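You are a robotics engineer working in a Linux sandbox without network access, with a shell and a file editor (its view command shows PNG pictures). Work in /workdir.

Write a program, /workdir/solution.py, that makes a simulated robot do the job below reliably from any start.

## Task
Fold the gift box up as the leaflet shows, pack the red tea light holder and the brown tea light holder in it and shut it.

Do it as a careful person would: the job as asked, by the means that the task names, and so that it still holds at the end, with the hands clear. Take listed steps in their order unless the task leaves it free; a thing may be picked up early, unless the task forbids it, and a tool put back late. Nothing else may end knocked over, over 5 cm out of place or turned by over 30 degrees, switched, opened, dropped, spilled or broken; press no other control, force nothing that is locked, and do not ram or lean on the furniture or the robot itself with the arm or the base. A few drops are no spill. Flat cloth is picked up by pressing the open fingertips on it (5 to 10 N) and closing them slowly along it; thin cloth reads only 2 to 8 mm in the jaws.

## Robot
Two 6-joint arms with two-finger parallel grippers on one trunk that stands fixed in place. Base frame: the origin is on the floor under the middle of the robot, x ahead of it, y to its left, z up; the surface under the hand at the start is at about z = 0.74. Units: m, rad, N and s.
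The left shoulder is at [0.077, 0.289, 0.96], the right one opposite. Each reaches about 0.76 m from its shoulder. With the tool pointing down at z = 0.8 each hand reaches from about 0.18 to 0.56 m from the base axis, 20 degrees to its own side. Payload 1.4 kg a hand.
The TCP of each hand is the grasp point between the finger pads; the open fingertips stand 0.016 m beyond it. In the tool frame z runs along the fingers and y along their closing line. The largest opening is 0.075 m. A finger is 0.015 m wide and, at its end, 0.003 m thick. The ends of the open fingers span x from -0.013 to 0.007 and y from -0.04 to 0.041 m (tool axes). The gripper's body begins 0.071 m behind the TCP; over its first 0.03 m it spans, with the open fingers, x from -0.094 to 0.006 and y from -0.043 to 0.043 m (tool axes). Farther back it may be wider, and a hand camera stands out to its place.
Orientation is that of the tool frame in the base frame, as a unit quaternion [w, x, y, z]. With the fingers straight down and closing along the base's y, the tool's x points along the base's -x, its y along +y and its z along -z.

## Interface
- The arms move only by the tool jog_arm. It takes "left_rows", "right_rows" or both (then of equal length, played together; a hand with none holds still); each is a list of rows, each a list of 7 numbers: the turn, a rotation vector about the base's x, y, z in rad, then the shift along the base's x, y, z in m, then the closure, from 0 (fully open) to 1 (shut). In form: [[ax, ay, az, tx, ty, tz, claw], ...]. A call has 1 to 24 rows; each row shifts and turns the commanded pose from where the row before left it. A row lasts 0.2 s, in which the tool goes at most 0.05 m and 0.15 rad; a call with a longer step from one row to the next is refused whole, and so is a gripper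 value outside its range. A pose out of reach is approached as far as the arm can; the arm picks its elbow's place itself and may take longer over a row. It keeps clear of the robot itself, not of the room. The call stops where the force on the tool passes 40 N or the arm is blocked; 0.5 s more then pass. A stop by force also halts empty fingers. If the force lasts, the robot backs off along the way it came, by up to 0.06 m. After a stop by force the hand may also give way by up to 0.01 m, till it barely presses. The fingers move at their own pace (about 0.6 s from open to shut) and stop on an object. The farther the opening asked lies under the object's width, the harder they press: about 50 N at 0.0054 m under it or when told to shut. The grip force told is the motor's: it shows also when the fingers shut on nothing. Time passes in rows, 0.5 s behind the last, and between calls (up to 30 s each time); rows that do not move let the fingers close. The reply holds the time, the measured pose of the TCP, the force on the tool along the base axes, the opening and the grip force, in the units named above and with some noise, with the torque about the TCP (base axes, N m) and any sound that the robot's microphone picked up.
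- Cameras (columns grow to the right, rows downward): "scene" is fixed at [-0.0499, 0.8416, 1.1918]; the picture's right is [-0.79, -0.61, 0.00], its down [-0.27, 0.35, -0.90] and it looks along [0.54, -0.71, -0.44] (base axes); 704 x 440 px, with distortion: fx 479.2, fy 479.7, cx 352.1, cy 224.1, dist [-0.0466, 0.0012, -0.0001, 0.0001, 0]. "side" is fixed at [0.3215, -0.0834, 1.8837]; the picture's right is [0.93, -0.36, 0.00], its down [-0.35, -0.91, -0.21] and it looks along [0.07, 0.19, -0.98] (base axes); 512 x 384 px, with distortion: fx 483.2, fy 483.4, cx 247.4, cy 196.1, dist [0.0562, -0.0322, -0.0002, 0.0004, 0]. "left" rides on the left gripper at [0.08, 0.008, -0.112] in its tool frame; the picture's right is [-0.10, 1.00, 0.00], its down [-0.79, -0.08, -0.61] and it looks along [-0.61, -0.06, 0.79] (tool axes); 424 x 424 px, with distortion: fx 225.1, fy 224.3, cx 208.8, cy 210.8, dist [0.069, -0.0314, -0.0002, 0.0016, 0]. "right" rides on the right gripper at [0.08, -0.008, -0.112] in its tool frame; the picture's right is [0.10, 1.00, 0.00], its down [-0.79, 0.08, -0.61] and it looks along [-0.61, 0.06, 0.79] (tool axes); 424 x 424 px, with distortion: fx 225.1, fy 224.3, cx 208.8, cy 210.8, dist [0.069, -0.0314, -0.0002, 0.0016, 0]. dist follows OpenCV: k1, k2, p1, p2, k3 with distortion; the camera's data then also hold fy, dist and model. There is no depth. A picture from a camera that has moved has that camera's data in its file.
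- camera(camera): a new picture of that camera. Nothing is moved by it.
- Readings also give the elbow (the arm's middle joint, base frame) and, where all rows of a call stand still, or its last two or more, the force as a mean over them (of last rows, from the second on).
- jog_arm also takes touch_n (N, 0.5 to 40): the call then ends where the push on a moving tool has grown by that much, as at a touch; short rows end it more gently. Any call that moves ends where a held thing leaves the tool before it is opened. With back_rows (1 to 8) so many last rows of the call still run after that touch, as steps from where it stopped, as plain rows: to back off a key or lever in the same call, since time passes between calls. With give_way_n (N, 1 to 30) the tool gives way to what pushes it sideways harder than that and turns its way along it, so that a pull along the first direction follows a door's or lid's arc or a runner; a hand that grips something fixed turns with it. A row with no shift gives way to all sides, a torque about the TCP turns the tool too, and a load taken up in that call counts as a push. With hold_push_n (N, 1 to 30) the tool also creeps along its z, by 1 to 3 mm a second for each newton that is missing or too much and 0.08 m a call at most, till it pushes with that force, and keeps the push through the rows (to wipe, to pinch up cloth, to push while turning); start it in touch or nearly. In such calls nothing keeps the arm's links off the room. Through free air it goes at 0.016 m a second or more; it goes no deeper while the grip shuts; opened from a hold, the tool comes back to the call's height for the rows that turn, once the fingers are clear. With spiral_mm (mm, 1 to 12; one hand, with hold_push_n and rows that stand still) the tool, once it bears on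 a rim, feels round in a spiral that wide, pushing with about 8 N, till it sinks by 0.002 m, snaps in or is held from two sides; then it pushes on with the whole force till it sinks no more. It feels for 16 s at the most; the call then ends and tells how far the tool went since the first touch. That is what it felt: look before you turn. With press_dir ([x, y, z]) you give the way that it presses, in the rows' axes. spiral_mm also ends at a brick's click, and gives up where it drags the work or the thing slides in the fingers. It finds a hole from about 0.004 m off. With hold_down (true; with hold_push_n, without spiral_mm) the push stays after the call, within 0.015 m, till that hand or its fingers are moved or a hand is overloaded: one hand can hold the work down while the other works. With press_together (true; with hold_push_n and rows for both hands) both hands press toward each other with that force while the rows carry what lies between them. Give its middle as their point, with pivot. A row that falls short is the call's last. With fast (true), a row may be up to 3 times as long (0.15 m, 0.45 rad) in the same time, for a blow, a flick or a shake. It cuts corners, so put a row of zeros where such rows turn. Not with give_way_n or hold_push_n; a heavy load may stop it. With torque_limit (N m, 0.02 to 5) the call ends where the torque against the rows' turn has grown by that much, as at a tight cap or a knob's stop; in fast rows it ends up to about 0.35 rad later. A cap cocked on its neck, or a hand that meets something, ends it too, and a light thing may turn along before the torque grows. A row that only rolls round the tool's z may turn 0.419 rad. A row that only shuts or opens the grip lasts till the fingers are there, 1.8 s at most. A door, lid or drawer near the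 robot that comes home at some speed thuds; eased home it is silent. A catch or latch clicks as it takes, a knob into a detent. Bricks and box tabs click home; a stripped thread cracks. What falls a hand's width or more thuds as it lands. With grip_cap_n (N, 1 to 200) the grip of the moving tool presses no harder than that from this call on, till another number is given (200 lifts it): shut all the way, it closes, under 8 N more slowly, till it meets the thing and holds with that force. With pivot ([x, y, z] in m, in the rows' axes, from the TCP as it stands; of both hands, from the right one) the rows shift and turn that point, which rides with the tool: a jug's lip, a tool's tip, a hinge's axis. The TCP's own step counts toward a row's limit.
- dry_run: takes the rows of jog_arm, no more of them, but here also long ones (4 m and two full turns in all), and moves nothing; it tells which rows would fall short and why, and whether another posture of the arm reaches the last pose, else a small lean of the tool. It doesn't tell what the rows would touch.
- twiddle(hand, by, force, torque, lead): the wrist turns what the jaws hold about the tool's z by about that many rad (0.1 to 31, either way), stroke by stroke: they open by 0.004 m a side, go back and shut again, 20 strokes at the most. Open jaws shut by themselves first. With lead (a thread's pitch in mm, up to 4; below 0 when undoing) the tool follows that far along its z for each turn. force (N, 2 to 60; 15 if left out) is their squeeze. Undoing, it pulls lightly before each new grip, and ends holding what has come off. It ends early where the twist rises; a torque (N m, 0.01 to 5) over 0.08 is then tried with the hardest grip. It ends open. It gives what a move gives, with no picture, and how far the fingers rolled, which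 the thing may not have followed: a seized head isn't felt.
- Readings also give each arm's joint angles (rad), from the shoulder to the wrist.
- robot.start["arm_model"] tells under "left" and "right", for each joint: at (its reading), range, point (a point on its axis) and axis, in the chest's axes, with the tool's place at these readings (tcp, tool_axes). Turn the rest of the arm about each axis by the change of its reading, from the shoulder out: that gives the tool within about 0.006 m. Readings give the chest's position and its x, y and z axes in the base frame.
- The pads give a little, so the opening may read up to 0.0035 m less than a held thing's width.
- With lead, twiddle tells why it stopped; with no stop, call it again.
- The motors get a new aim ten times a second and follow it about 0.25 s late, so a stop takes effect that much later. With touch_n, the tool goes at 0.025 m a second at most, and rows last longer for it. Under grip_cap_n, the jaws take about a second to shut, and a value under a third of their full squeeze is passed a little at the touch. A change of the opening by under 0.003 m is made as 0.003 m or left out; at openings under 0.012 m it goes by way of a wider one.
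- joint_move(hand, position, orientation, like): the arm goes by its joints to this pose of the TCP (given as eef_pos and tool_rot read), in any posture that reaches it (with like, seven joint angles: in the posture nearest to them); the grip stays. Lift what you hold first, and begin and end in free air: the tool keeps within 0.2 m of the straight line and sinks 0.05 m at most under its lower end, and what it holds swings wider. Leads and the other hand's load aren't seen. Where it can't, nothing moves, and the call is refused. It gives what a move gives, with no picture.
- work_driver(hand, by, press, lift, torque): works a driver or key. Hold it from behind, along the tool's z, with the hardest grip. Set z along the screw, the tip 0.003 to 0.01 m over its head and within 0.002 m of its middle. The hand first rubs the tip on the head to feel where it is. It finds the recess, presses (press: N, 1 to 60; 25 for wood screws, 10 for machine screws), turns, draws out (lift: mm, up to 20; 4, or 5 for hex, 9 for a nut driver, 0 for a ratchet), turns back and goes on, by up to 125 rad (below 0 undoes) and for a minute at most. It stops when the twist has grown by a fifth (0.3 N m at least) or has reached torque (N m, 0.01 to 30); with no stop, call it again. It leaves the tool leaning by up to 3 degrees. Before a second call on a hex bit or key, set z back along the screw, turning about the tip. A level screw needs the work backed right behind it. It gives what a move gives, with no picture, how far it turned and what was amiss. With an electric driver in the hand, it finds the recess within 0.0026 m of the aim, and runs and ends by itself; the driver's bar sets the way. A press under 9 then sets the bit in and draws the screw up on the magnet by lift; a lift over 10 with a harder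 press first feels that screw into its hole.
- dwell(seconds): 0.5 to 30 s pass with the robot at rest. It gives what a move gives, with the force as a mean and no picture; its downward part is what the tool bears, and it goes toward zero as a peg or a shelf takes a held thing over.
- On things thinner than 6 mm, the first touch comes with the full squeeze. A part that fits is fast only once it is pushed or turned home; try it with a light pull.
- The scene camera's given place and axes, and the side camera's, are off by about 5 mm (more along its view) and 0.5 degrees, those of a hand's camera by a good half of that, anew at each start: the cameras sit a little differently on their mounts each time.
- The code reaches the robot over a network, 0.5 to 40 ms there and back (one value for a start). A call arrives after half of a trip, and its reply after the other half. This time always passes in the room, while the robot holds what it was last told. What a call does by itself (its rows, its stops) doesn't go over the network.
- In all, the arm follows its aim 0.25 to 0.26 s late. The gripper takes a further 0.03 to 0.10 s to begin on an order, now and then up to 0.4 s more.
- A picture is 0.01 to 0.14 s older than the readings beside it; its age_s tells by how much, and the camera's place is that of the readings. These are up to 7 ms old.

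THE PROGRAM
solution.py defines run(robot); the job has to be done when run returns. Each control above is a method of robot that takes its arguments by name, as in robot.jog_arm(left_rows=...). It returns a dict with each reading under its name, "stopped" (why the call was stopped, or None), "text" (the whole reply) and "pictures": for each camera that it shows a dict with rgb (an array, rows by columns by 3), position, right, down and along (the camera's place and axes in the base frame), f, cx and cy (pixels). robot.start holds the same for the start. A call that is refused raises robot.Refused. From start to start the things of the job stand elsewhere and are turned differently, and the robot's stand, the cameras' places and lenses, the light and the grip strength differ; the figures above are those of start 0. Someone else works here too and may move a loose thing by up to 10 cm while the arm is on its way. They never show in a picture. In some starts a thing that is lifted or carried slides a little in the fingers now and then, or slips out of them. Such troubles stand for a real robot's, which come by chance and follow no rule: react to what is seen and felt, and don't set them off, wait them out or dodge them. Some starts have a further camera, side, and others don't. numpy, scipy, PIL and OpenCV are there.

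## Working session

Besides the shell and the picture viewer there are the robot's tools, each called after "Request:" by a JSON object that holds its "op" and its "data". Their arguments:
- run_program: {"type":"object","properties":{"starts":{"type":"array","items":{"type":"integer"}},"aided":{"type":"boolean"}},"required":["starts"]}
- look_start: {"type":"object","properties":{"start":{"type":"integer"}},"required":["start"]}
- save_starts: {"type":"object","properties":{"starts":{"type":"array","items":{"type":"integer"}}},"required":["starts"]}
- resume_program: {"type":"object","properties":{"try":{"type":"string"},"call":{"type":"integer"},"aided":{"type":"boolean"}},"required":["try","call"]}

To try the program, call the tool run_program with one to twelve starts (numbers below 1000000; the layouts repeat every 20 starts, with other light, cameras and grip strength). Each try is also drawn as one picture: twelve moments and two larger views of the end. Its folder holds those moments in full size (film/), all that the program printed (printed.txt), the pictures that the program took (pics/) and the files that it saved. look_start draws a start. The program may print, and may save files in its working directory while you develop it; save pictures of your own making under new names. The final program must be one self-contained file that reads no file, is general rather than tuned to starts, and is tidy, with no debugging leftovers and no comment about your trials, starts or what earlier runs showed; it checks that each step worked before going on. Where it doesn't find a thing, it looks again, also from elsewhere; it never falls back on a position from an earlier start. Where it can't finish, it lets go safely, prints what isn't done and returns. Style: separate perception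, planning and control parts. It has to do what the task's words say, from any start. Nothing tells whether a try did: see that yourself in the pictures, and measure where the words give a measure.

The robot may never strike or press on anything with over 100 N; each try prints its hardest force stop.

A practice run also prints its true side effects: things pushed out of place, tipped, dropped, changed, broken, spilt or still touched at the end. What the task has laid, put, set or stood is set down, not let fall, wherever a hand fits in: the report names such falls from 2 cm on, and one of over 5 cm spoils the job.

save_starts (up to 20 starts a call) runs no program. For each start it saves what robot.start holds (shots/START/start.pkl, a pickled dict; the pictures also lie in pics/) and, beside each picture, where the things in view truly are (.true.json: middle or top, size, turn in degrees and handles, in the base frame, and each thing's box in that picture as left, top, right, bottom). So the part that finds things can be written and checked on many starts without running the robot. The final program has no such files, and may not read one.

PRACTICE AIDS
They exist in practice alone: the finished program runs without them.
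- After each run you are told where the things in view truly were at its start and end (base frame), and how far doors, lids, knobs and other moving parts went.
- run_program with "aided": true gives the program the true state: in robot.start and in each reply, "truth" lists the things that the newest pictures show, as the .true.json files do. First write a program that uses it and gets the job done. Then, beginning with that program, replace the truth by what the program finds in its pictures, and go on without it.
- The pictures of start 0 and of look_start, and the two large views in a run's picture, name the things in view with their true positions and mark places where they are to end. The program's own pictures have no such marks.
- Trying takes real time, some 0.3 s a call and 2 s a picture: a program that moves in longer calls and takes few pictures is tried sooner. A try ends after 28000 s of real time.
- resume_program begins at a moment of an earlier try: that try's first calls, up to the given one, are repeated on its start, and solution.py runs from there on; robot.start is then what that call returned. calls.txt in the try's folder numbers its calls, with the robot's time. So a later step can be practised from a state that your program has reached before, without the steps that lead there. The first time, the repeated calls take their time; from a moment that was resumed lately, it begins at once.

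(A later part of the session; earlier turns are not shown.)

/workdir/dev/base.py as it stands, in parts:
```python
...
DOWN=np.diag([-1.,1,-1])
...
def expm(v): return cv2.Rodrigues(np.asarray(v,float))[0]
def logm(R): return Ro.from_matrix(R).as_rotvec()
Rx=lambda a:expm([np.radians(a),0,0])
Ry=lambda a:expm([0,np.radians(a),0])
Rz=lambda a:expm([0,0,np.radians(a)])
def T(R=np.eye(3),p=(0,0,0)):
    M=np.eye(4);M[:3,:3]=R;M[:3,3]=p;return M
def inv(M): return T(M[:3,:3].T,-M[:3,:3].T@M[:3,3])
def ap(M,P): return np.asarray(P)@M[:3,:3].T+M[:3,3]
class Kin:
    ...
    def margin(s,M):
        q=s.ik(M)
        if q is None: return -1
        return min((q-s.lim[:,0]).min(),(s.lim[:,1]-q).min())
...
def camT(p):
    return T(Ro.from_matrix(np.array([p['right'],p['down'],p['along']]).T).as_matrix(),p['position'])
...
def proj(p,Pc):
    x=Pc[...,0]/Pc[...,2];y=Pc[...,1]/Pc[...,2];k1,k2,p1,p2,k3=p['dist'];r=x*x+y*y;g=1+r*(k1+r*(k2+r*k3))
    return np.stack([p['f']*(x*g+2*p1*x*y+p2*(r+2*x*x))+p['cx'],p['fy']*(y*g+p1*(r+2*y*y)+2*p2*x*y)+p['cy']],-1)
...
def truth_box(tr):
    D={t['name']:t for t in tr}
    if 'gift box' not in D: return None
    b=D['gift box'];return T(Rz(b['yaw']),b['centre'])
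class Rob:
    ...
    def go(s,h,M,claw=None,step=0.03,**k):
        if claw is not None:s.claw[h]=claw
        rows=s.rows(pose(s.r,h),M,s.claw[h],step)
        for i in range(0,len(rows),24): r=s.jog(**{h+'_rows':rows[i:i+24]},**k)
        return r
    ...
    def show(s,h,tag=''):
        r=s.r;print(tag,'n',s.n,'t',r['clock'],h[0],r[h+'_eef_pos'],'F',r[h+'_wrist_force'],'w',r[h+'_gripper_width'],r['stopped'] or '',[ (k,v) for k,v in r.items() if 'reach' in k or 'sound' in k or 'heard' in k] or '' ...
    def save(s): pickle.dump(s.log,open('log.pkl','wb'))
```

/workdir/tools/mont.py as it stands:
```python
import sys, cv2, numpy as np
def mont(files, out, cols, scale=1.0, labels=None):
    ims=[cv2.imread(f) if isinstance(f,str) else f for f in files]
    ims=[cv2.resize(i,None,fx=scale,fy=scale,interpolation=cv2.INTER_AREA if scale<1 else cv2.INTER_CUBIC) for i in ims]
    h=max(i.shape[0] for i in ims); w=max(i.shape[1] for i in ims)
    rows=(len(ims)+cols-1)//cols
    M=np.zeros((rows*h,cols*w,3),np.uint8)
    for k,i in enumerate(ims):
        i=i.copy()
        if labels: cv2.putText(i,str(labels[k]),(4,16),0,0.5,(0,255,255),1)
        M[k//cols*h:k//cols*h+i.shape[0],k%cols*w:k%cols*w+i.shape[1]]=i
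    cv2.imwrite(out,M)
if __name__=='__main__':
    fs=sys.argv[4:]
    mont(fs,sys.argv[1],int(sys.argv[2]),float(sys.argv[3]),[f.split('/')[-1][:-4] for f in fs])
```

Request:
{"op": "run_program", "data": {"starts": [0], "aided": true}}

```text
start 0: the program ran to its end; ended at 55 s after 69 calls; force stops 0; side effects: none; picture: runs/003_start0/film.png
truly, at the start (base frame, m): gift box middle [0.386, 0.145, 0.741], turned 23.0 degrees; tea light holder middle [0.436, -0.12, 0.749], turned 142.0 degrees; gift box inside top [0.385, 0.146, 0.743], turned 23.0 degrees; tea light holder middle [0.593, -0.068, 0.749], turned -109.0 degrees; gift box left side middle [0.284, 0.101, 0.741], turned to 0.0 degrees (shut 90.0, open 0.0); gift box left back ear middle [0.243, 0.198, 0.741], turned to 0.0 degrees (shut 90.0, open 0.0); gift box left front ear middle [0.326, 0.003, 0.741], turned to -0.0 degrees (shut 90.0, open 0.0); gift box back wall middle [0.344, 0.242, 0.741], turned to -0.0 degrees (shut 90.0, open 0.0); gift box front wall middle [0.427, 0.048, 0.741], turned to -0.0 degrees (shut 90.0, open 0.0); gift box wall top middle [0.438, 0.023, 0.741], turned to -0.0 degrees (shut 90.0, open 0.0); gift box inner wall middle [0.449, -0.002, 0.741], turned to 0.0 degrees (shut 90.0, open 0.0); gift box right side middle [0.487, 0.189, 0.741], turned to 0.0 degrees (shut 90.0, open 0.0); mill collar middle [0.355, -0.338, 0.748], turned -90.0 degrees; gift box left lid wing middle [0.211, 0.298, 0.741], turned to 0.0 degrees (shut 90.0, open 0.0); gift box right back ear middle [0.446, 0.285, 0.741], turned to 0.0 degrees (shut 90.0, open 0.0); gift box lid middle [0.304, 0.334, 0.741], turned to -0.0 degrees (shut 90.0, open 0.0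)
truly, at the end (base frame, m): gift box middle [0.386, 0.145, 0.742], turned 23.0 degrees; tea light holder middle [0.436, -0.12, 0.749], turned 142.0 degrees; gift box inside top [0.385, 0.146, 0.743], turned 23.0 degrees; tea light holder middle [0.593, -0.068, 0.749], turned -109.0 degrees; gift box back wall middle [0.344, 0.242, 0.741], turned to 0.0 degrees (shut 90.0, open 0.0); gift box lid middle [0.304, 0.334, 0.741], turned to -0.0 degrees (shut 90.0, open 0.0); gift box left back ear middle [0.243, 0.198, 0.742], turned to 0.0 degrees (shut 90.0, open 0.0); gift box right back ear middle [0.446, 0.285, 0.742], turned to 0.0 degrees (shut 90.0, open 0.0); gift box left lid wing middle [0.211, 0.298, 0.742], turned to 0.0 degrees (shut 90.0, open 0.0); gift box right lid wing middle [0.395, 0.377, 0.742], turned to 0.0 degrees (shut 90.0, open 0.0); gift box left side middle [0.284, 0.101, 0.742], turned to 0.0 degrees (shut 90.0, open 0.0); gift box right side middle [0.487, 0.189, 0.742], turned to 0.0 degrees (shut 90.0, open 0.0); gift box lid flap middle [0.266, 0.423, 0.741], turned to -0.0 degrees (shut 90.0, open 0.0); gift box front wall middle [0.427, 0.048, 0.742], turned to -0.0 degrees (shut 90.0, open 0.0); gift box wall top middle [0.438, 0.023, 0.742], turned to -0.0 degrees (shut 90.0, open 0.0); gift box left front ear middle [0.326, 0.003, 0.742], turned to -0.0 degrees (shut 90.0, open 0.0)
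truly, parts that move: gift box left side turns from 90 (shut) to 0 (open) degrees: 0 at the start, 0 to 0 on the way, 0 at the end; gift box left back ear turns from 90 (shut) to 0 (open) degrees: 0 at the start, 0 to 0 on the way, 0 at the end; gift box left front ear turns from 90 (shut) to 0 (open) degrees: -0 at the start, -0 to -0 on the way, -0 at the end; gift box back wall turns from 90 (shut) to 0 (open) degrees: -0 at the start, -0 to -0 on the way, 0 at the end; gift box front wall turns from 90 (shut) to 0 (open) degrees: -0 at the start, -0 to -0 on the way, -0 at the end; gift box wall top turns from 90 (shut) to 0 (open) degrees: -0 at the start, -0 to -0 on the way, -0 at the end; gift box inner wall turns from 90 (shut) to 0 (open) degrees: 0 at the start, 0 to 0 on the way, 0 at the end; gift box right side turns from 90 (shut) to 0 (open) degrees: 0 at the start, 0 to 0 on the way, 0 at the end
7] w 0.0  
-4z n 50 t 41.9 l [0.3463, 0.2373, 0.7723] F [-1.2, 0.5, 0.9] w 0.0  
-4z n 51 t 42.6 l [0.3466, 0.2374, 0.7686] F [0.2, -0.1, 0.6] w 0.0  
-4z n 52 t 43.4 l [0.3472, 0.237, 0.7652] F [0.5, -0.2, 1.2] w 0.0  
-4z n 53 t 44.1 l [0.3474, 0.2366, 0.7612] F [0.1, -0.2, 1.2] w 0.0  
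-4z n 54 t 44.8 l [0.3469, 0.2369, 0.7577] F [0.6, -0.2, 1.2] w 0.0  
-4z n 55 t 45.6 l [0.3472, 0.237, 0.7573] F [-1.4, 1.0, 4.4] w 0.0  
-4z n 56 t 46.3 l [0.3475, 0.2371, 0.7566] F [-1.4, -0.4, 6.4] w 0.0  
-4z n 57 t 47.0 l [0.3474, 0.237, 0.7563] F [-1.8, -0.2, 9.6] w 0.0  
zero n 60 t 48.3 l [0.3475, 0.2372, 0.7563] F [-2.8, 0.8, 10.2] w 0.0  
zero n 61 t 49.4 l [0.3475, 0.2372, 0.7563] F [-2.6, -0.4, 9.1] w 0.0  
+4z n 62 t 50.1 l [0.3475, 0.2368, 0.7568] F [-0.7, 0.0, 5.8] w 0.0  
+4z n 63 t 50.9 l [0.3474, 0.2371, 0.7571] F [1.4, -0.1, 5.6] w 0.0  
+4z n 64 t 51.6 l [0.3469, 0.2377, 0.7575] F [0.1, 0.3, 2.2] w 0.0  
+4z n 65 t 52.4 l [0.3465, 0.2369, 0.758] F [-0.4, 0.1, -0.1] w 0.0  
+4z n 66 t 53.1 l [0.3446, 0.2379, 0.7612] F [3.7, -1.6, -3.8] w 0.0  
+4z n 67 t 53.8 l [0.3442, 0.2382, 0.7644] F [0.5, -0.2, -1.5] w 0.0  
+4z n 68 t 54.6 l [0.3438, 0.2379, 0.7685] F [0.3, 0.5, -1.0] w 0.0  
+4z n 69 t 55.3 l [0.3432, 0.2379, 0.7728] F [0.7, -0.3, -1.2] w 0.0  
wall 21.85033917427063
.
.
.
.
.
.
.
.
.
.
.
.
.
.
.
.
.
.
.
.
.
.
.
.
.
.
.
.
.
.
.
.
.
.
.
.
.
.
.
.
.
.
.
.
.
.
.
.
.
.
.
.
.
.
.
.
.
.
.
.
.
.
.
.
.
.
.
.
.
.
.
.
.
.
.
.
.
.
.
.
.
.
.
.
.
.
.
.
.
.
.
.
.
.
.
.
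.
.
.
.
.
.
.
.
.
.
.
.
.
.
.
.
.
.
.
.
.
.
.
.
.
.
.
.
.
.
.
.
.
.
.
.
.
.
.
.
.
.
.
.
.
.
.
.
.
.
.
.
.
.
.
.
.
.
.
.
.
.
.
.
.
.
.
.
.
.
.
.
.
.
.
.
.
.
.
.
.
.
.
.
.
.
.
.
.
.
.
.
.
.
.
.
.
.
.
.
.
.
.
.
.
.
.
.
.
.
.
.
.
.
.
.
.
.
.
.
.
.
.
.
.
.
.
.
.
.
.
.
.
.
.
.
.
.
.
.
.
.
.
.
.
.
.
.
.
.
.
.
.
.
.
.
.
.
.
.
.
.
.
.
.
.
.
.
.
.
.
.
.
.
.
.
.
.
.
.
.
.
.
.
.
.
.
.
.
.
.
.
.
.
.
.
.
.
.
.
.
.
.
.
.
.
.
.
.
.
.
.
.
.
.
.
.
.
.
.
.
.
.
.
.
.
.
.
.
.
.
.
.
.
.
.
.
.
.
.
.
.
.
.
.
.
.
.
.
.
.
.
.
.
.
.
.
.
.
.
.
.
.
.
.
.
.
.
.
.
.
.
.
.
.
.
.
.
.
.
.
.
.
.
.
.
.
.
.
.
.
.
.
.
.
.
.
.
.
.
.
.
.
.
.
.
.
.
.
.
.
.
.
.
.
.
.
.
.
.
.
.
.
.
.
.
.
.
.
.
.
.
.
.
.
.
.
.
.
.
.
.
.
.
.
.
.
.
.
.
.
.
.
.
.
.
.
.
.
.
.
.
.
.
.
.
.
.
.
.
.
.
.
.
.
.
.
.
.
.
.
.
.
.
.
.
.
.
.
.
.
.
.
.
.
.
.
.
.
.
.
.
.
.
.
.
.
.
.
.
.
.
.
.
.
.
.
.
.
.
.
.
.
.
.
.
.
.
.
.
.
.
.
.
.
.
.
.
.
.
.
.
.
.
.
.
.
.
.
.
.
.
.
.
.
.
.
.
.
.
.
.
.
.
.
.
.
.
.
.
.
.
.
.
.
.
.
.
.
.
.
.
.
.
.
.
.
.
.
.
.
.
.
.
.
.
.
.
.
.
.
.
.
.
```

```bash
cd /workdir; grep -v '^\.$' runs/003_start0/printed.txt | head -24; python3 tools/mont.py view/a.png 5 0.8 runs/003_start0/pics/*left.png
```

```text
skip (0.12, -0.1, 0.84)
wall 12.656631469726562
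 n 33 t 30.1 l [0.3506, 0.2374, 0.7929] F [-0.2, 0.0, 1.8] w 0.0  
zero n 35 t 30.8 l [0.3505, 0.2373, 0.793] F [0.1, -0.7, 1.3] w 0.0  
zero n 36 t 31.6 l [0.3504, 0.2373, 0.793] F [-0.6, 0.0, 1.2] w 0.0  
zero n 37 t 32.3 l [0.3504, 0.2373, 0.7929] F [-0.6, -0.7, 0.7] w 0.0  
+1x n 38 t 33.0 l [0.3504, 0.2373, 0.7929] F [-0.3, 0.3, 0.7] w 0.0  
+1x n 39 t 33.8 l [0.3501, 0.2377, 0.7925] F [-1.8, -0.3, 1.0] w 0.0  
+1x n 40 t 34.5 l [0.3505, 0.2377, 0.7917] F [0.4, -0.6, -2.1] w 0.0  
-1x n 41 t 35.2 l [0.35, 0.2373, 0.7918] F [2.9, 0.5, 0.0] w 0.0  
-1x n 42 t 36.0 l [0.3486, 0.2374, 0.7911] F [2.4, -0.2, 0.0] w 0.0  
-1x n 43 t 36.7 l [0.3466, 0.2376, 0.79] F [1.5, -1.1, -0.5] w 0.0  
-1x n 44 t 37.5 l [0.3458, 0.2365, 0.79] F [5.5, -0.5, -2.4] w 0.0  
-1x n 45 t 38.2 l [0.3453, 0.2376, 0.7906] F [1.6, -0.2, -0.6] w 0.0  
-4z n 46 t 38.9 l [0.3465, 0.2369, 0.7887] F [-1.3, 0.7, 1.4] w 0.0  
-4z n 47 t 39.7 l [0.3472, 0.2378, 0.7848] F [-0.3, -0.6, 3.2] w 0.0  
-4z n 48 t 40.4 l [0.3464, 0.2373, 0.7808] F [-2.3, 0.6, 1.9] w 0.0  
-4z n 49 t 41.1 l [0.3467, 0.2377, 0.7764] F [-0.6, 0.1, 0.7] w 0.0  
-4z n 50 t 41.9 l [0.3463, 0.2373, 0.7723] F [-1.2, 0.5, 0.9] w 0.0  
-4z n 51 t 42.6 l [0.3466, 0.2374, 0.7686] F [0.2, -0.1, 0.6] w 0.0  
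-4z n 52 t 43.4 l [0.3472, 0.237, 0.7652] F [0.5, -0.2, 1.2] w 0.0  
-4z n 53 t 44.1 l [0.3474, 0.2366, 0.7612] F [0.1, -0.2, 1.2] w 0.0  
-4z n 54 t 44.8 l [0.3469, 0.2369, 0.7577] F [0.6, -0.2, 1.2] w 0.0  
-4z n 55 t 45.6 l [0.3472, 0.237, 0.7573] F [-1.4, 1.0, 4.4] w 0.0  
```

View /workdir/view/a.png

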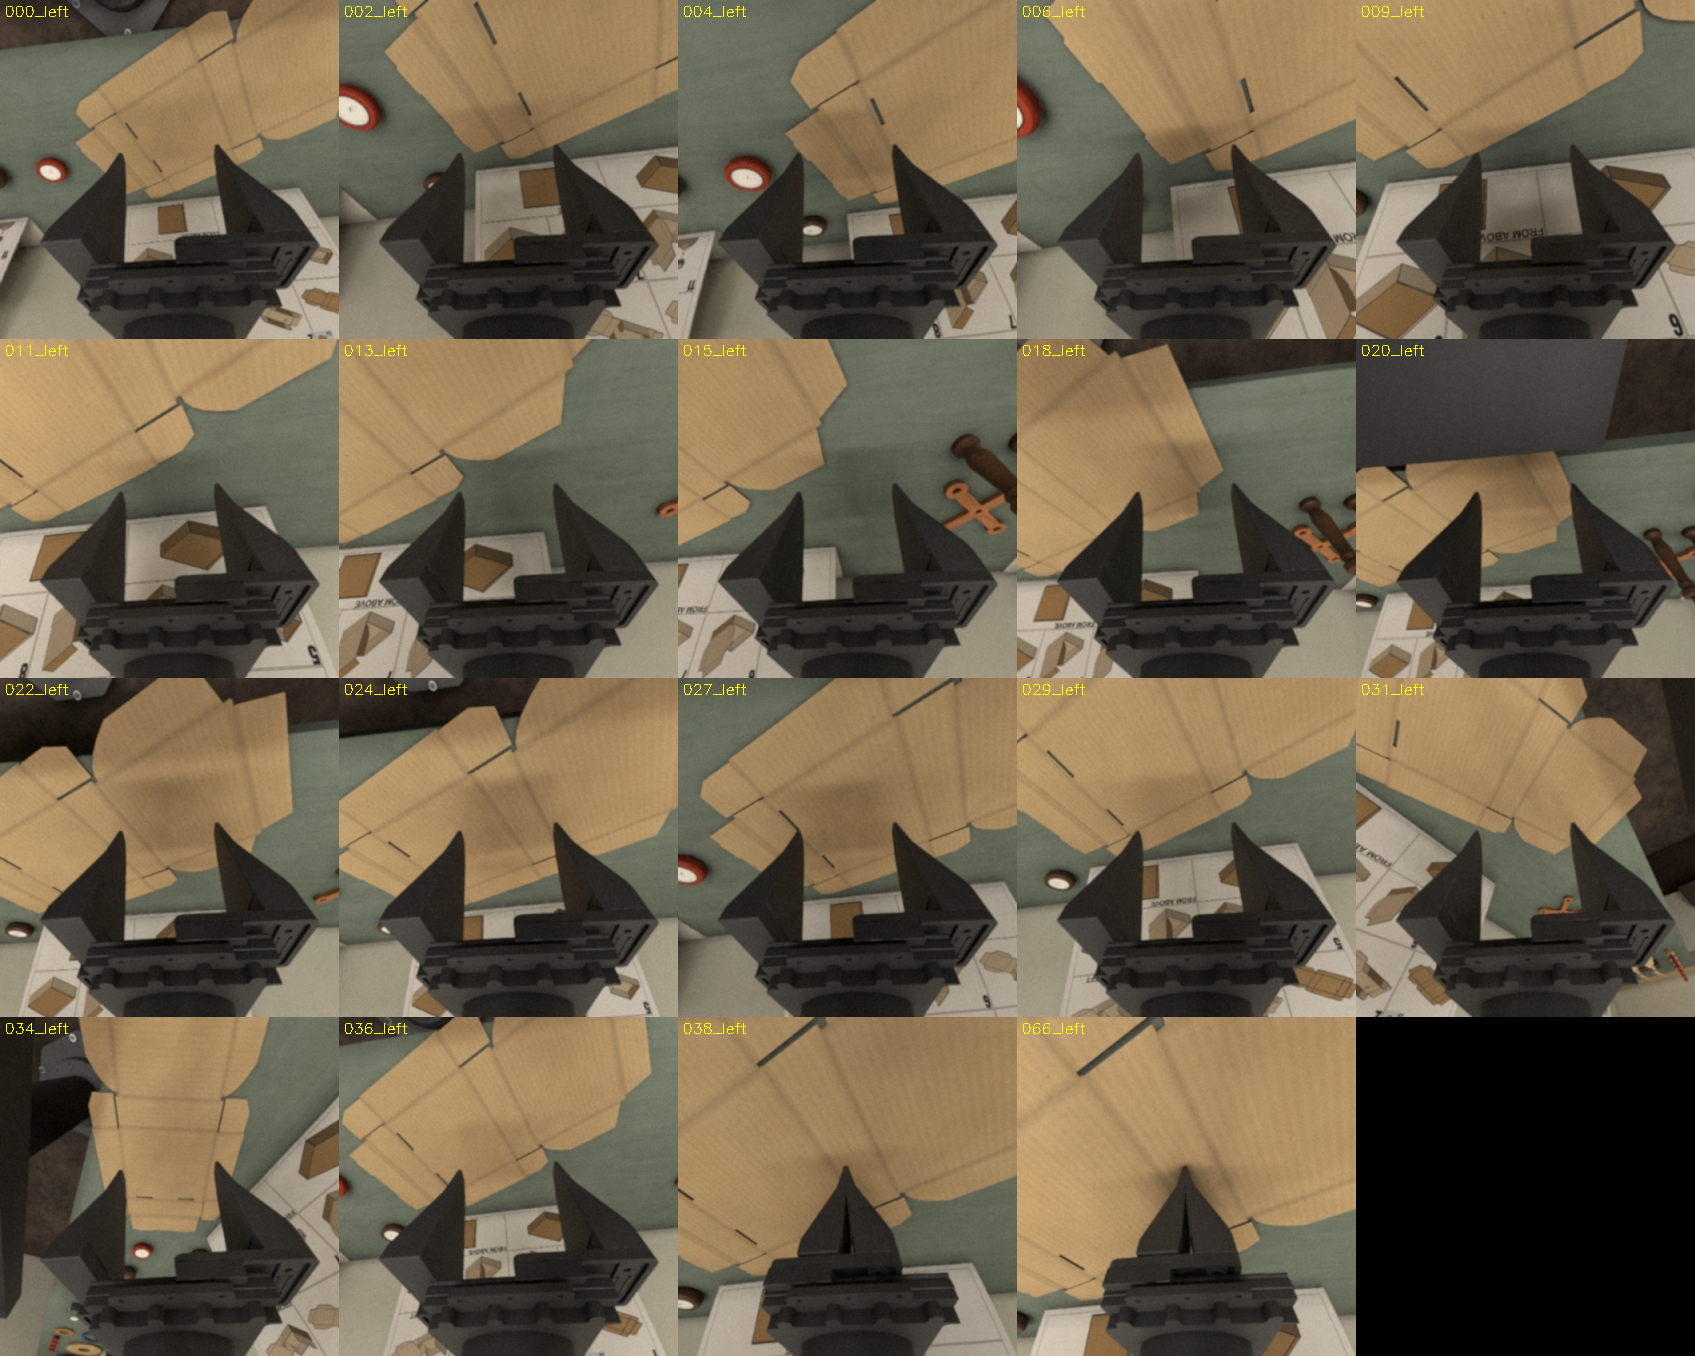

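```bash
cd /workdir; cat > dev/ortho.py <<'E'
from base import *
def load_pics(run,cam=None):
    L=pickle.load(open(f'/workdir/runs/{run}/log.pkl','rb'))
    return [(e[1],e[2],e[3]['pictures'][e[2]],e[4],e[3].get('truth')) for e in L if e[0]=='cam' and (cam is None or e[2]==cam)]
def ortho(p,C,B,res=0.0005,xr=(-.16,.16),yr=(-.21,.35),z=0.0015):
    X,Y=np.meshgrid(np.arange(xr[0],xr[1],res),np.arange(yr[1],yr[0],-res))
    Pc=ap(inv(C)@B,np.stack([X,Y,np.full_like(X,z)],-1))
    uv=proj(p,Pc).astype(np.float32); bad=(Pc[...,2]<0.02)|(np.hypot(Pc[...,0],Pc[...,1])>1.6*Pc[...,2]); uv[bad]=-9
    return cv2.remap(p['rgb'],uv[...,0],uv[...,1],cv2.INTER_CUBIC),uv,Pc[...,2]
E
python3 - <<'E'
import sys; sys.path[:0]=['/workdir/dev','/workdir/tools']
from ortho import *; from mont import mont
P=load_pics('003_start0','left')
B=T(Rz(23.2),[.3857,.1452,.7415])
ims=[]
for k in (1,5,10,14,15):
    n,c,p,r,tr=P[k]
    o=ortho(p,camT(p),B,res=.001)[0][...,::-1].copy()
    for x in(-86.5,86.5,-135,135): cv2.line(o,(int(x+160),0),(int(x+160),560),(255,0,0),1)
    for y in(-81.8,81.8,-130,129.7,282.2,-183): cv2.line(o,(0,int(350-y)),(320,int(350-y)),(255,0,0),1)
    ims.append(o)
mont(ims,'/workdir/view/a.png',5,1.2)
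E
```

```text
(no output)
```

View /workdir/view/a.png

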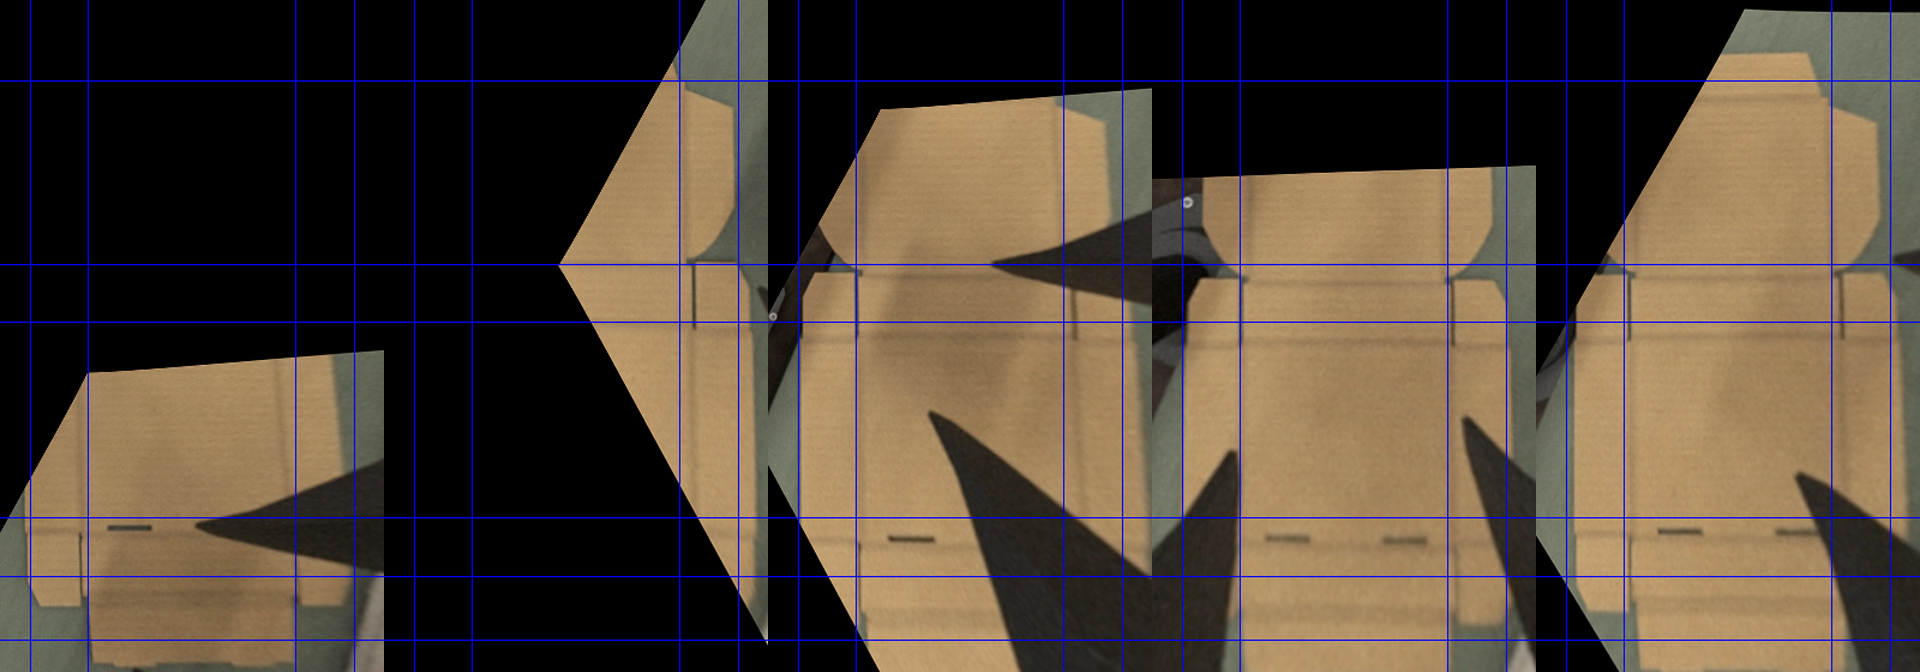

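```bash
cd /workdir; cat > dev/fit0.py <<'E'
from ortho import *
from scipy.optimize import least_squares
from scipy.ndimage import map_coordinates
HALF=[(0,-181),(33,-181),(35,-184),(68,-184),(70,-181),(83,-181),(83,-136.6),None,(87.5,-136.5),(126,-136.5),(135,-118),(135,114),(125,132),(88,132),None,(90,136),(104,148),(114,162),(120,178),(120,262),(82.5,277),None,(78,283),(68,321),(0,321)]
def samples(H,step=3):
    P=[];N=[]
    for a,b in zip(H[:-1],H[1:]):
        if a is None or b is None: continue
        a=np.array(a,float);b=np.array(b,float);L=np.linalg.norm(b-a)
        if L<6: continue
        t=(b-a)/L
        for s in np.arange(2.5,L-2,step):
            for m in(1,-1):
                q=a+t*s;P.append([m*q[0],q[1],1.5]);N.append([m*t[1],-t[0],0])
    return np.array(P)/1000,np.array(N)
def fit(p,CB,H=HALF,ranges=(25,25,14,8,4,3,3)):
    im=cv2.GaussianBlur(p['rgb'].astype(np.float32),(0,0),0.8)
    f=im[...,0]-im[...,2]; dark=cv2.dilate((im.max(2)<62).astype(np.uint8)*(f<12),np.ones((7,7),np.uint8))
    P,N=samples(H)
    for rg in ranges:
        Pc=ap(CB,P);uv=proj(p,Pc);tn=np.cross(N,[0,0,1]);t=proj(p,ap(CB,P+tn*.001))-uv;n=np.c_[-t[:,1],t[:,0]];n/=np.linalg.norm(n,axis=1)[:,None]
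        n*=np.sign(((proj(p,ap(CB,P+N*.001))-uv)*n).sum(1))[:,None]
        s=np.arange(-rg-2,rg+2.1,.5);S=uv[:,None]+n[:,None]*s[None,:,None]
        v=map_coordinates(f,[S[...,1],S[...,0]],order=1,cval=np.nan);dk=map_coordinates(dark,[S[...,1],S[...,0]],order=0)
        g=np.nan_to_num(v[:,:-4]-v[:,4:])*(dk[:,2:-2]==0);k=g[:,1:-1].argmax(1)+1;i=np.arange(len(k))
        a,b,c=g[i,k-1],g[i,k],g[i,k+1];off=s[2:-2][k]+.5*np.clip((a-c)/(2*(a-2*b+c)-1e-9),-1,1)
        ok=(b>14)&(Pc[:,2]>.03)&(np.hypot(Pc[:,0],Pc[:,1])<1.5*Pc[:,2])&(a>0)&(c>0)
        tg=uv+n*off[:,None]
        def res(x):
            M=T(expm(x[:3]),x[3:])@CB
            return np.r_[((proj(p,ap(M,P[ok]))-tg[ok])*n[ok]).sum(1),x[:3]*5,x[3:]*30]
        o=least_squares(res,np.zeros(6),loss='cauchy',f_scale=max(.5,rg/5));CB=T(expm(o.x[:3]),o.x[3:])@CB
    return CB,np.median(abs(o.fun)),ok.sum()
if __name__=='__main__':
    import sys; sys.path.append('/workdir/tools')
    P=load_pics('003_start0','left');B=T(Rz(23.2),[.3857,.1452,.7415])
    acc=0;W=0;out=[]
    for n,c,p,r,tr in P:
        C=camT(p);CB,e,m=fit(p,inv(C)@B);Ct=B@inv(CB)
        print(n,round(e,2),m,'dp',(Ct[:3,3]-C[:3,3])*1000,'dr',np.degrees(logm(Ct[:3,:3]@C[:3,:3].T)),'tcp',(ap(Ct@inv(C),r['left_eef_pos'])-r['left_eef_pos'])*1000)
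        if e>.5 or m<70: continue
        o,uv,z=ortho(p,Ct,B);fing=cv2.dilate(((o.max(2)<75)&(o[...,0].astype(int)-o[...,2]<10)).astype(np.uint8),np.ones((1,1),np.uint8))
        fing=cv2.dilate(cv2.morphologyEx(fing,cv2.MORPH_OPEN,np.ones((13,13),np.uint8)),np.ones((25,25),np.uint8))
        w=(uv.min(2)>3)*(uv.max(2)<420)*(uv[...,1]<260)*(1-fing)/z**6
        acc=acc+o*w[...,None];W=W+w
    o=(acc/(W[...,None]+1e-9)).astype(np.uint8)[...,::-1].copy()
    cv2.imwrite('/workdir/view/mosaic.png',o)
E
cd dev; python3 fit0.py; cd ..; python3 - <<'E'
import cv2,numpy as np
o=cv2.imread('/workdir/view/mosaic.png'); o=cv2.resize(o,None,fx=1.5,fy=1.5,interpolation=cv2.INTER_CUBIC)
for x in range(-150,151,10): cv2.line(o,((x+160)*3,0),((x+160)*3,8 if x%50 else 20),(255,255,0),1)
for y in range(-200,351,10): cv2.line(o,(0,(350-y)*3),(8 if y%50 else 20,(350-y)*3),(255,255,0),1)
cv2.imwrite('/workdir/view/a.png',o)
E
```

```text
2 0.15 148 dp [2.4443 4.6262 2.558 ] dr [ 2.7454  2.2642 -0.2719] tcp [-1.554   8.9965 -1.421 ]
4 0.22 163 dp [0.136  5.7086 1.3339] dr [ 3.3368  1.2328 -0.0179] tcp [-2.0438 11.5761 -0.9006]
6 0.2 62 dp [  37.437   -26.1964 -115.7908] dr [ 15.9498 -13.0915   6.4743] tcp [ 55.3154   9.0598 -88.5445]
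8 0.46 139 dp [-5.8498 -3.5821 -3.4486] dr [ 2.8214 -0.2105  0.0008] tcp [-5.4776  1.4082 -3.2364]
10 0.4 159 dp [ -5.6572 -13.988    2.1928] dr [3.4862 1.0347 1.0519] tcp [-7.3808 -6.1925  0.237 ]
12 0.35 152 dp [  1.0142 -10.5512  11.2697] dr [1.3514 3.8257 0.8581] tcp [-5.717  -6.7761  5.04  ]
14 0.33 158 dp [  7.6754   6.5128 -13.3638] dr [-4.735   2.634  -1.4737] tcp [  2.7275  -4.1633 -16.5479]
16 0.29 144 dp [ -5.1079 -13.1167  -5.9465] dr [0.5931 0.7612 0.4015] tcp [ -6.3807 -11.4252  -7.2736]
18 0.47 139 dp [ 6.7807 -7.7719  3.3853] dr [-0.4482  3.2952 -0.014 ] tcp [ 0.9556 -8.5864 -1.8603]
20 0.47 220 dp [-1.4486 -5.1726 -0.0949] dr [ 1.597   1.7637 -0.0092] tcp [-4.5082 -2.4183 -3.1889]
22 0.22 221 dp [-0.779   2.0563  0.0241] dr [2.2048 1.652  0.2584] tcp [-3.6473  6.3421 -2.9015]
24 0.26 214 dp [ 0.2977 -0.0193 -2.5856] dr [3.2872 0.75   0.0736] tcp [-1.0053  5.8369 -4.0621]
26 0.2 185 dp [ -1.8654 -13.7862  -0.0758] dr [3.8088 1.4134 1.1419] tcp [-4.2953 -5.2578 -2.5265]
28 0.45 260 dp [14.5804 -2.6593 -5.0123] dr [1.6526 3.6822 0.5636] tcp [ 6.7811  0.9833 -5.9423]
30 0.28 248 dp [5.236  0.1676 5.4452] dr [2.5275 2.3131 0.0544] tcp [0.7277 5.1963 1.0834]
32 0.38 328 dp [-4.3887 -7.3025  0.774 ] dr [ 2.6621  1.0203 -0.43  ] tcp [-6.4335 -2.6836 -0.925 ]
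34 0.2 98 dp [ 5.262   0.7998 -0.6476] dr [ 1.5557  1.9473 -0.5908] tcp [ 1.3955  3.0255 -3.4931]
58 0.28 88 dp [ 5.3705  2.3142 -3.6198] dr [ 1.7558  0.8291 -0.8783] tcp [ 3.68    4.4756 -4.9591]
```

View /workdir/view/a.png

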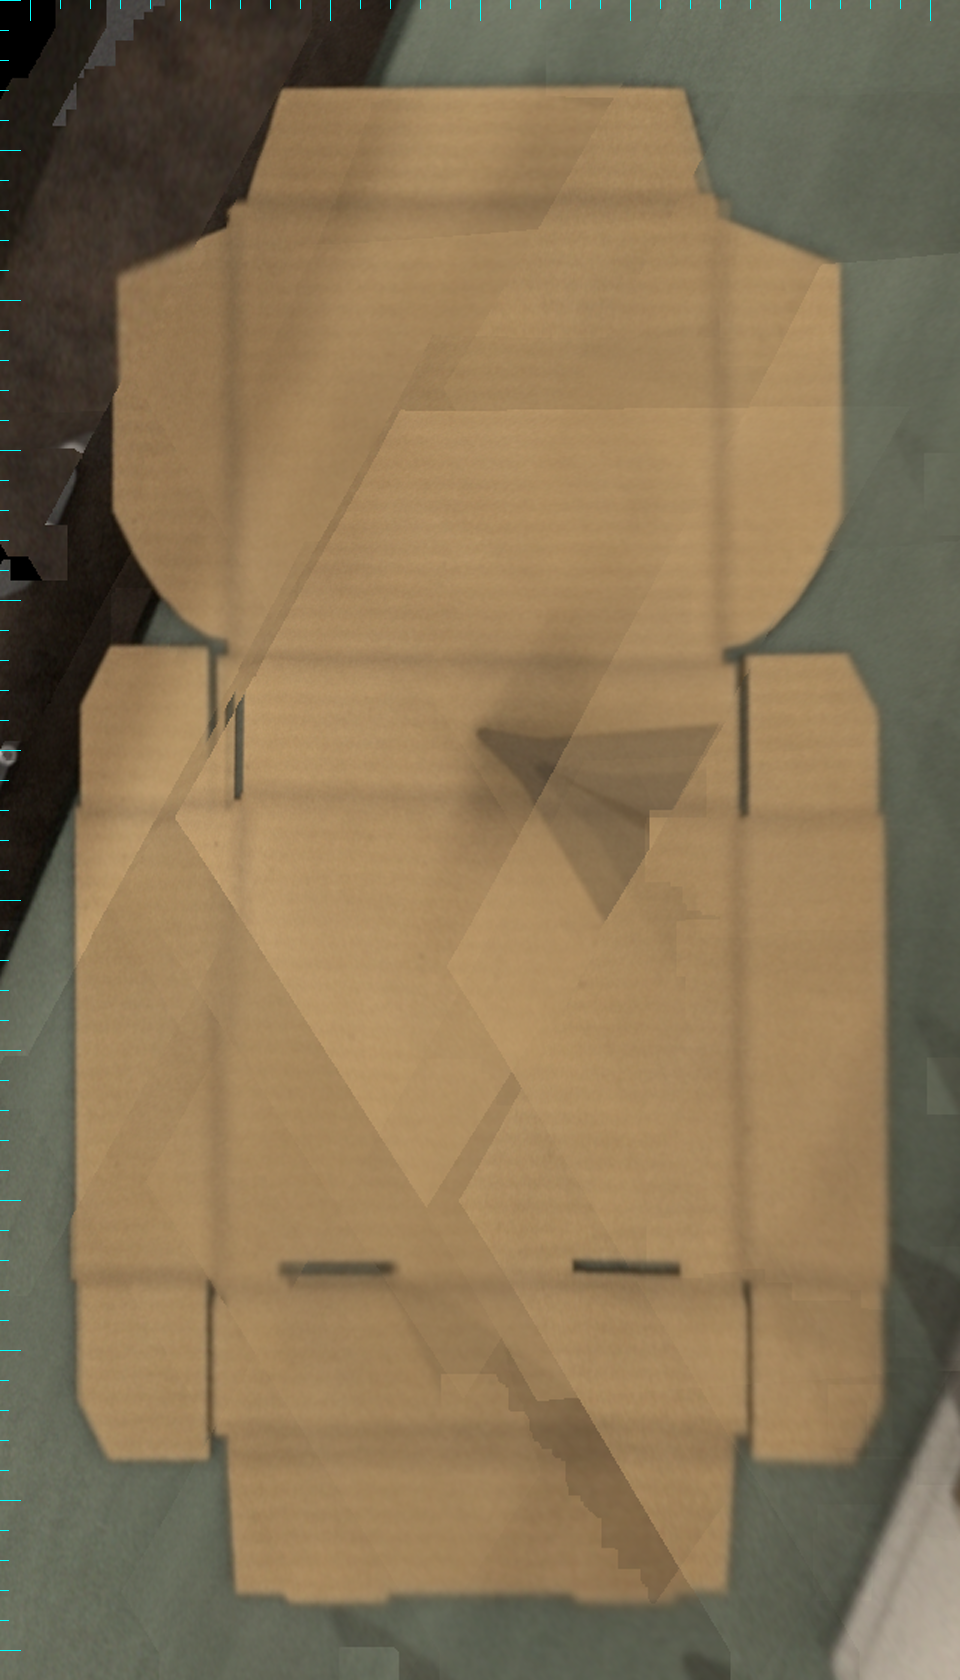

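```bash
cd /workdir; cat > solution.py <<'E'
import sys; sys.path.insert(0,'/workdir/dev')
from base import *
def run(robot):
    b=Rob(robot)
    B=truth_box(robot.start['truth'])
    rng=np.random.default_rng(1)
    home={'left':T(DOWN,[.3,.4,.97]),'right':T(DOWN,[.3,-.4,.97])}
    b.go('right',home['right'])
    for h in('left','right'):
        k=0
        while k<22:
            R=Rz(rng.uniform(-100,100))@Rx(rng.uniform(-20,20))@Ry(rng.uniform(-25,25))@DOWN
            look=ap(B,[rng.uniform(-.09,.09),rng.uniform(-.15,.26),0]); d=R@[-.25,0,.97]
            cam=look-d/d[2]*-rng.uniform(.19,.3)
            M=T(R,cam-R@[.08,0,-.112])
            if b.kin[h].margin(M)<.1 or M[0,3]<.25 or M[0,3]>.42 or cam[0]<.2 or M[2,3]<.81: continue
            k+=1;b.go(h,M);b.cam(h)
        b.go(h,home[h])
    b.cam('scene');b.cam('side')
    b.go('left',T(Rz(-90)@DOWN,[.45,.09,.88]))
    b.go('right',T(Rz(20)@Ry(-70)@DOWN,[.33,-.15,.97]))
    b.go('right',T(Rz(20)@Ry(-70)@DOWN,[.33,-.02,.97]));b.show('right')
    for cl in(0,1):
        for a in(-40,-70,-100):
            b.go('left',T(Rz(a)@DOWN,[.45,.07,.88]),claw=cl);b.cam('right');b.cam('left');b.show('left')
    b.cam('scene')
    b.save()
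E
```

```text
(no output)
```

Request:
{"op": "run_program", "data": {"starts": [19], "aided": true}}

```text
start 19: the program ran to its end; ended at 162 s after 117 calls; force stops 0; side effects: none; picture: runs/004_start19/film.png
truly, at the start (base frame, m): gift box middle [0.346, 0.027, 0.741], turned 5.0 degrees; tea light holder middle [0.383, -0.224, 0.749], turned 58.0 degrees; gift box inside top [0.346, 0.028, 0.743], turned 5.0 degrees; tea light holder middle [0.497, -0.266, 0.749], turned 178.0 degrees; gift box left side middle [0.236, 0.018, 0.741], turned to 0.0 degrees (shut 90.0, open 0.0); gift box left back ear middle [0.228, 0.122, 0.741], turned to 0.0 degrees (shut 90.0, open 0.0); gift box left front ear middle [0.245, -0.089, 0.741], turned to -0.0 degrees (shut 90.0, open 0.0); gift box back wall middle [0.338, 0.132, 0.741], turned to -0.0 degrees (shut 90.0, open 0.0); gift box front wall middle [0.355, -0.079, 0.741], turned to -0.0 degrees (shut 90.0, open 0.0); gift box wall top middle [0.357, -0.106, 0.741], turned to -0.0 degrees (shut 90.0, open 0.0); gift box inner wall middle [0.359, -0.133, 0.741], turned to 0.0 degrees (shut 90.0, open 0.0); maple band middle [0.275, -0.343, 0.746], turned -90.0 degrees; mill head middle [0.385, -0.343, 0.759], turned -90.0 degrees; gift box right side middle [0.456, 0.036, 0.741], turned to 0.0 degrees (shut 90.0, open 0.0); gift box left lid wing middle [0.229, 0.227, 0.741], turned to 0.0 degrees (shut 90.0, open 0.0); gift box right back ear middle [0.448, 0.14, 0.741], turned to 0.0 degrees (shut 90.0, open 0.0)
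truly, at the end (base frame, m): gift box middle [0.346, 0.027, 0.741], turned 5.0 degrees; tea light holder middle [0.383, -0.224, 0.749], turned 58.0 degrees; gift box inside top [0.346, 0.028, 0.743], turned 5.0 degrees; tea light holder middle [0.497, -0.266, 0.749], turned 178.0 degrees; gift box leaflet middle [0.579, 0.111, 0.887], turned -89.0 degrees; gift box right side middle [0.456, 0.036, 0.741], turned to 0.0 degrees (shut 90.0, open 0.0); gift box right back ear middle [0.448, 0.14, 0.741], turned to 0.0 degrees (shut 90.0, open 0.0); gift box back wall middle [0.338, 0.132, 0.741], turned to -0.0 degrees (shut 90.0, open 0.0); gift box right front ear middle [0.465, -0.072, 0.741], turned to -0.0 degrees (shut 90.0, open 0.0); gift box front wall middle [0.355, -0.079, 0.741], turned to -0.0 degrees (shut 90.0, open 0.0); gift box wall top middle [0.357, -0.106, 0.741], turned to -0.0 degrees (shut 90.0, open 0.0); gift box inner wall middle [0.359, -0.133, 0.741], turned to 0.0 degrees (shut 90.0, open 0.0); gift box right lid wing middle [0.429, 0.243, 0.741], turned to 0.0 degrees (shut 90.0, open 0.0); gift box left front ear middle [0.245, -0.089, 0.741], turned to -0.0 degrees (shut 90.0, open 0.0); gift box left side middle [0.236, 0.018, 0.741], turned to 0.0 degrees (shut 90.0, open 0.0); gift box lid middle [0.329, 0.232, 0.741], turned to 0.0 degrees (shut 90.0, open 0.0)
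truly, parts that move: gift box left side turns from 90 (shut) to 0 (open) degrees: 0 at the start, 0 to 0 on the way, 0 at the end; gift box left back ear turns from 90 (shut) to 0 (open) degrees: 0 at the start, 0 to 0 on the way, 0 at the end; gift box left front ear turns from 90 (shut) to 0 (open) degrees: -0 at the start, -0 to -0 on the way, -0 at the end; gift box back wall turns from 90 (shut) to 0 (open) degrees: -0 at the start, -0 to -0 on the way, -0 at the end; gift box front wall turns from 90 (shut) to 0 (open) degrees: -0 at the start, -0 to -0 on the way, -0 at the end; gift box wall top turns from 90 (shut) to 0 (open) degrees: -0 at the start, -0 to -0 on the way, -0 at the end; gift box inner wall turns from 90 (shut) to 0 (open) degrees: 0 at the start, 0 to 0 on the way, 0 at the end; gift box right side turns from 90 (shut) to 0 (open) degrees: 0 at the start, 0 to 0 on the way, 0 at the end
 n 98 t 150.1 r [0.3283, -0.0189, 0.9689] F [-0.8, -3.2, -1.0] w 0.075  
 n 101 t 152.2 l [0.4487, 0.0679, 0.8806] F [-2.5, 1.5, 0.0] w 0.075  
 n 104 t 153.9 l [0.4517, 0.0724, 0.876] F [12.0, -8.4, 0.5] w 0.075  
 n 107 t 155.7 l [0.4507, 0.0703, 0.8799] F [9.9, -8.4, 0.7] w 0.075  
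 n 110 t 158.1 l [0.4484, 0.0681, 0.8837] F [-6.7, 4.5, -1.3] w 0.0  
 n 113 t 159.7 l [0.4509, 0.0716, 0.8771] F [9.8, -6.6, 0.7] w 0.0  
 n 116 t 161.4 l [0.4495, 0.0702, 0.8796] F [6.9, -5.3, 0.6] w 0.0
```

```bash
cd /workdir; python3 tools/mont.py view/a.png 3 1.4 $(ls runs/004_start19/pics/*right.png | tail -6)
```

```text
(no output)
```

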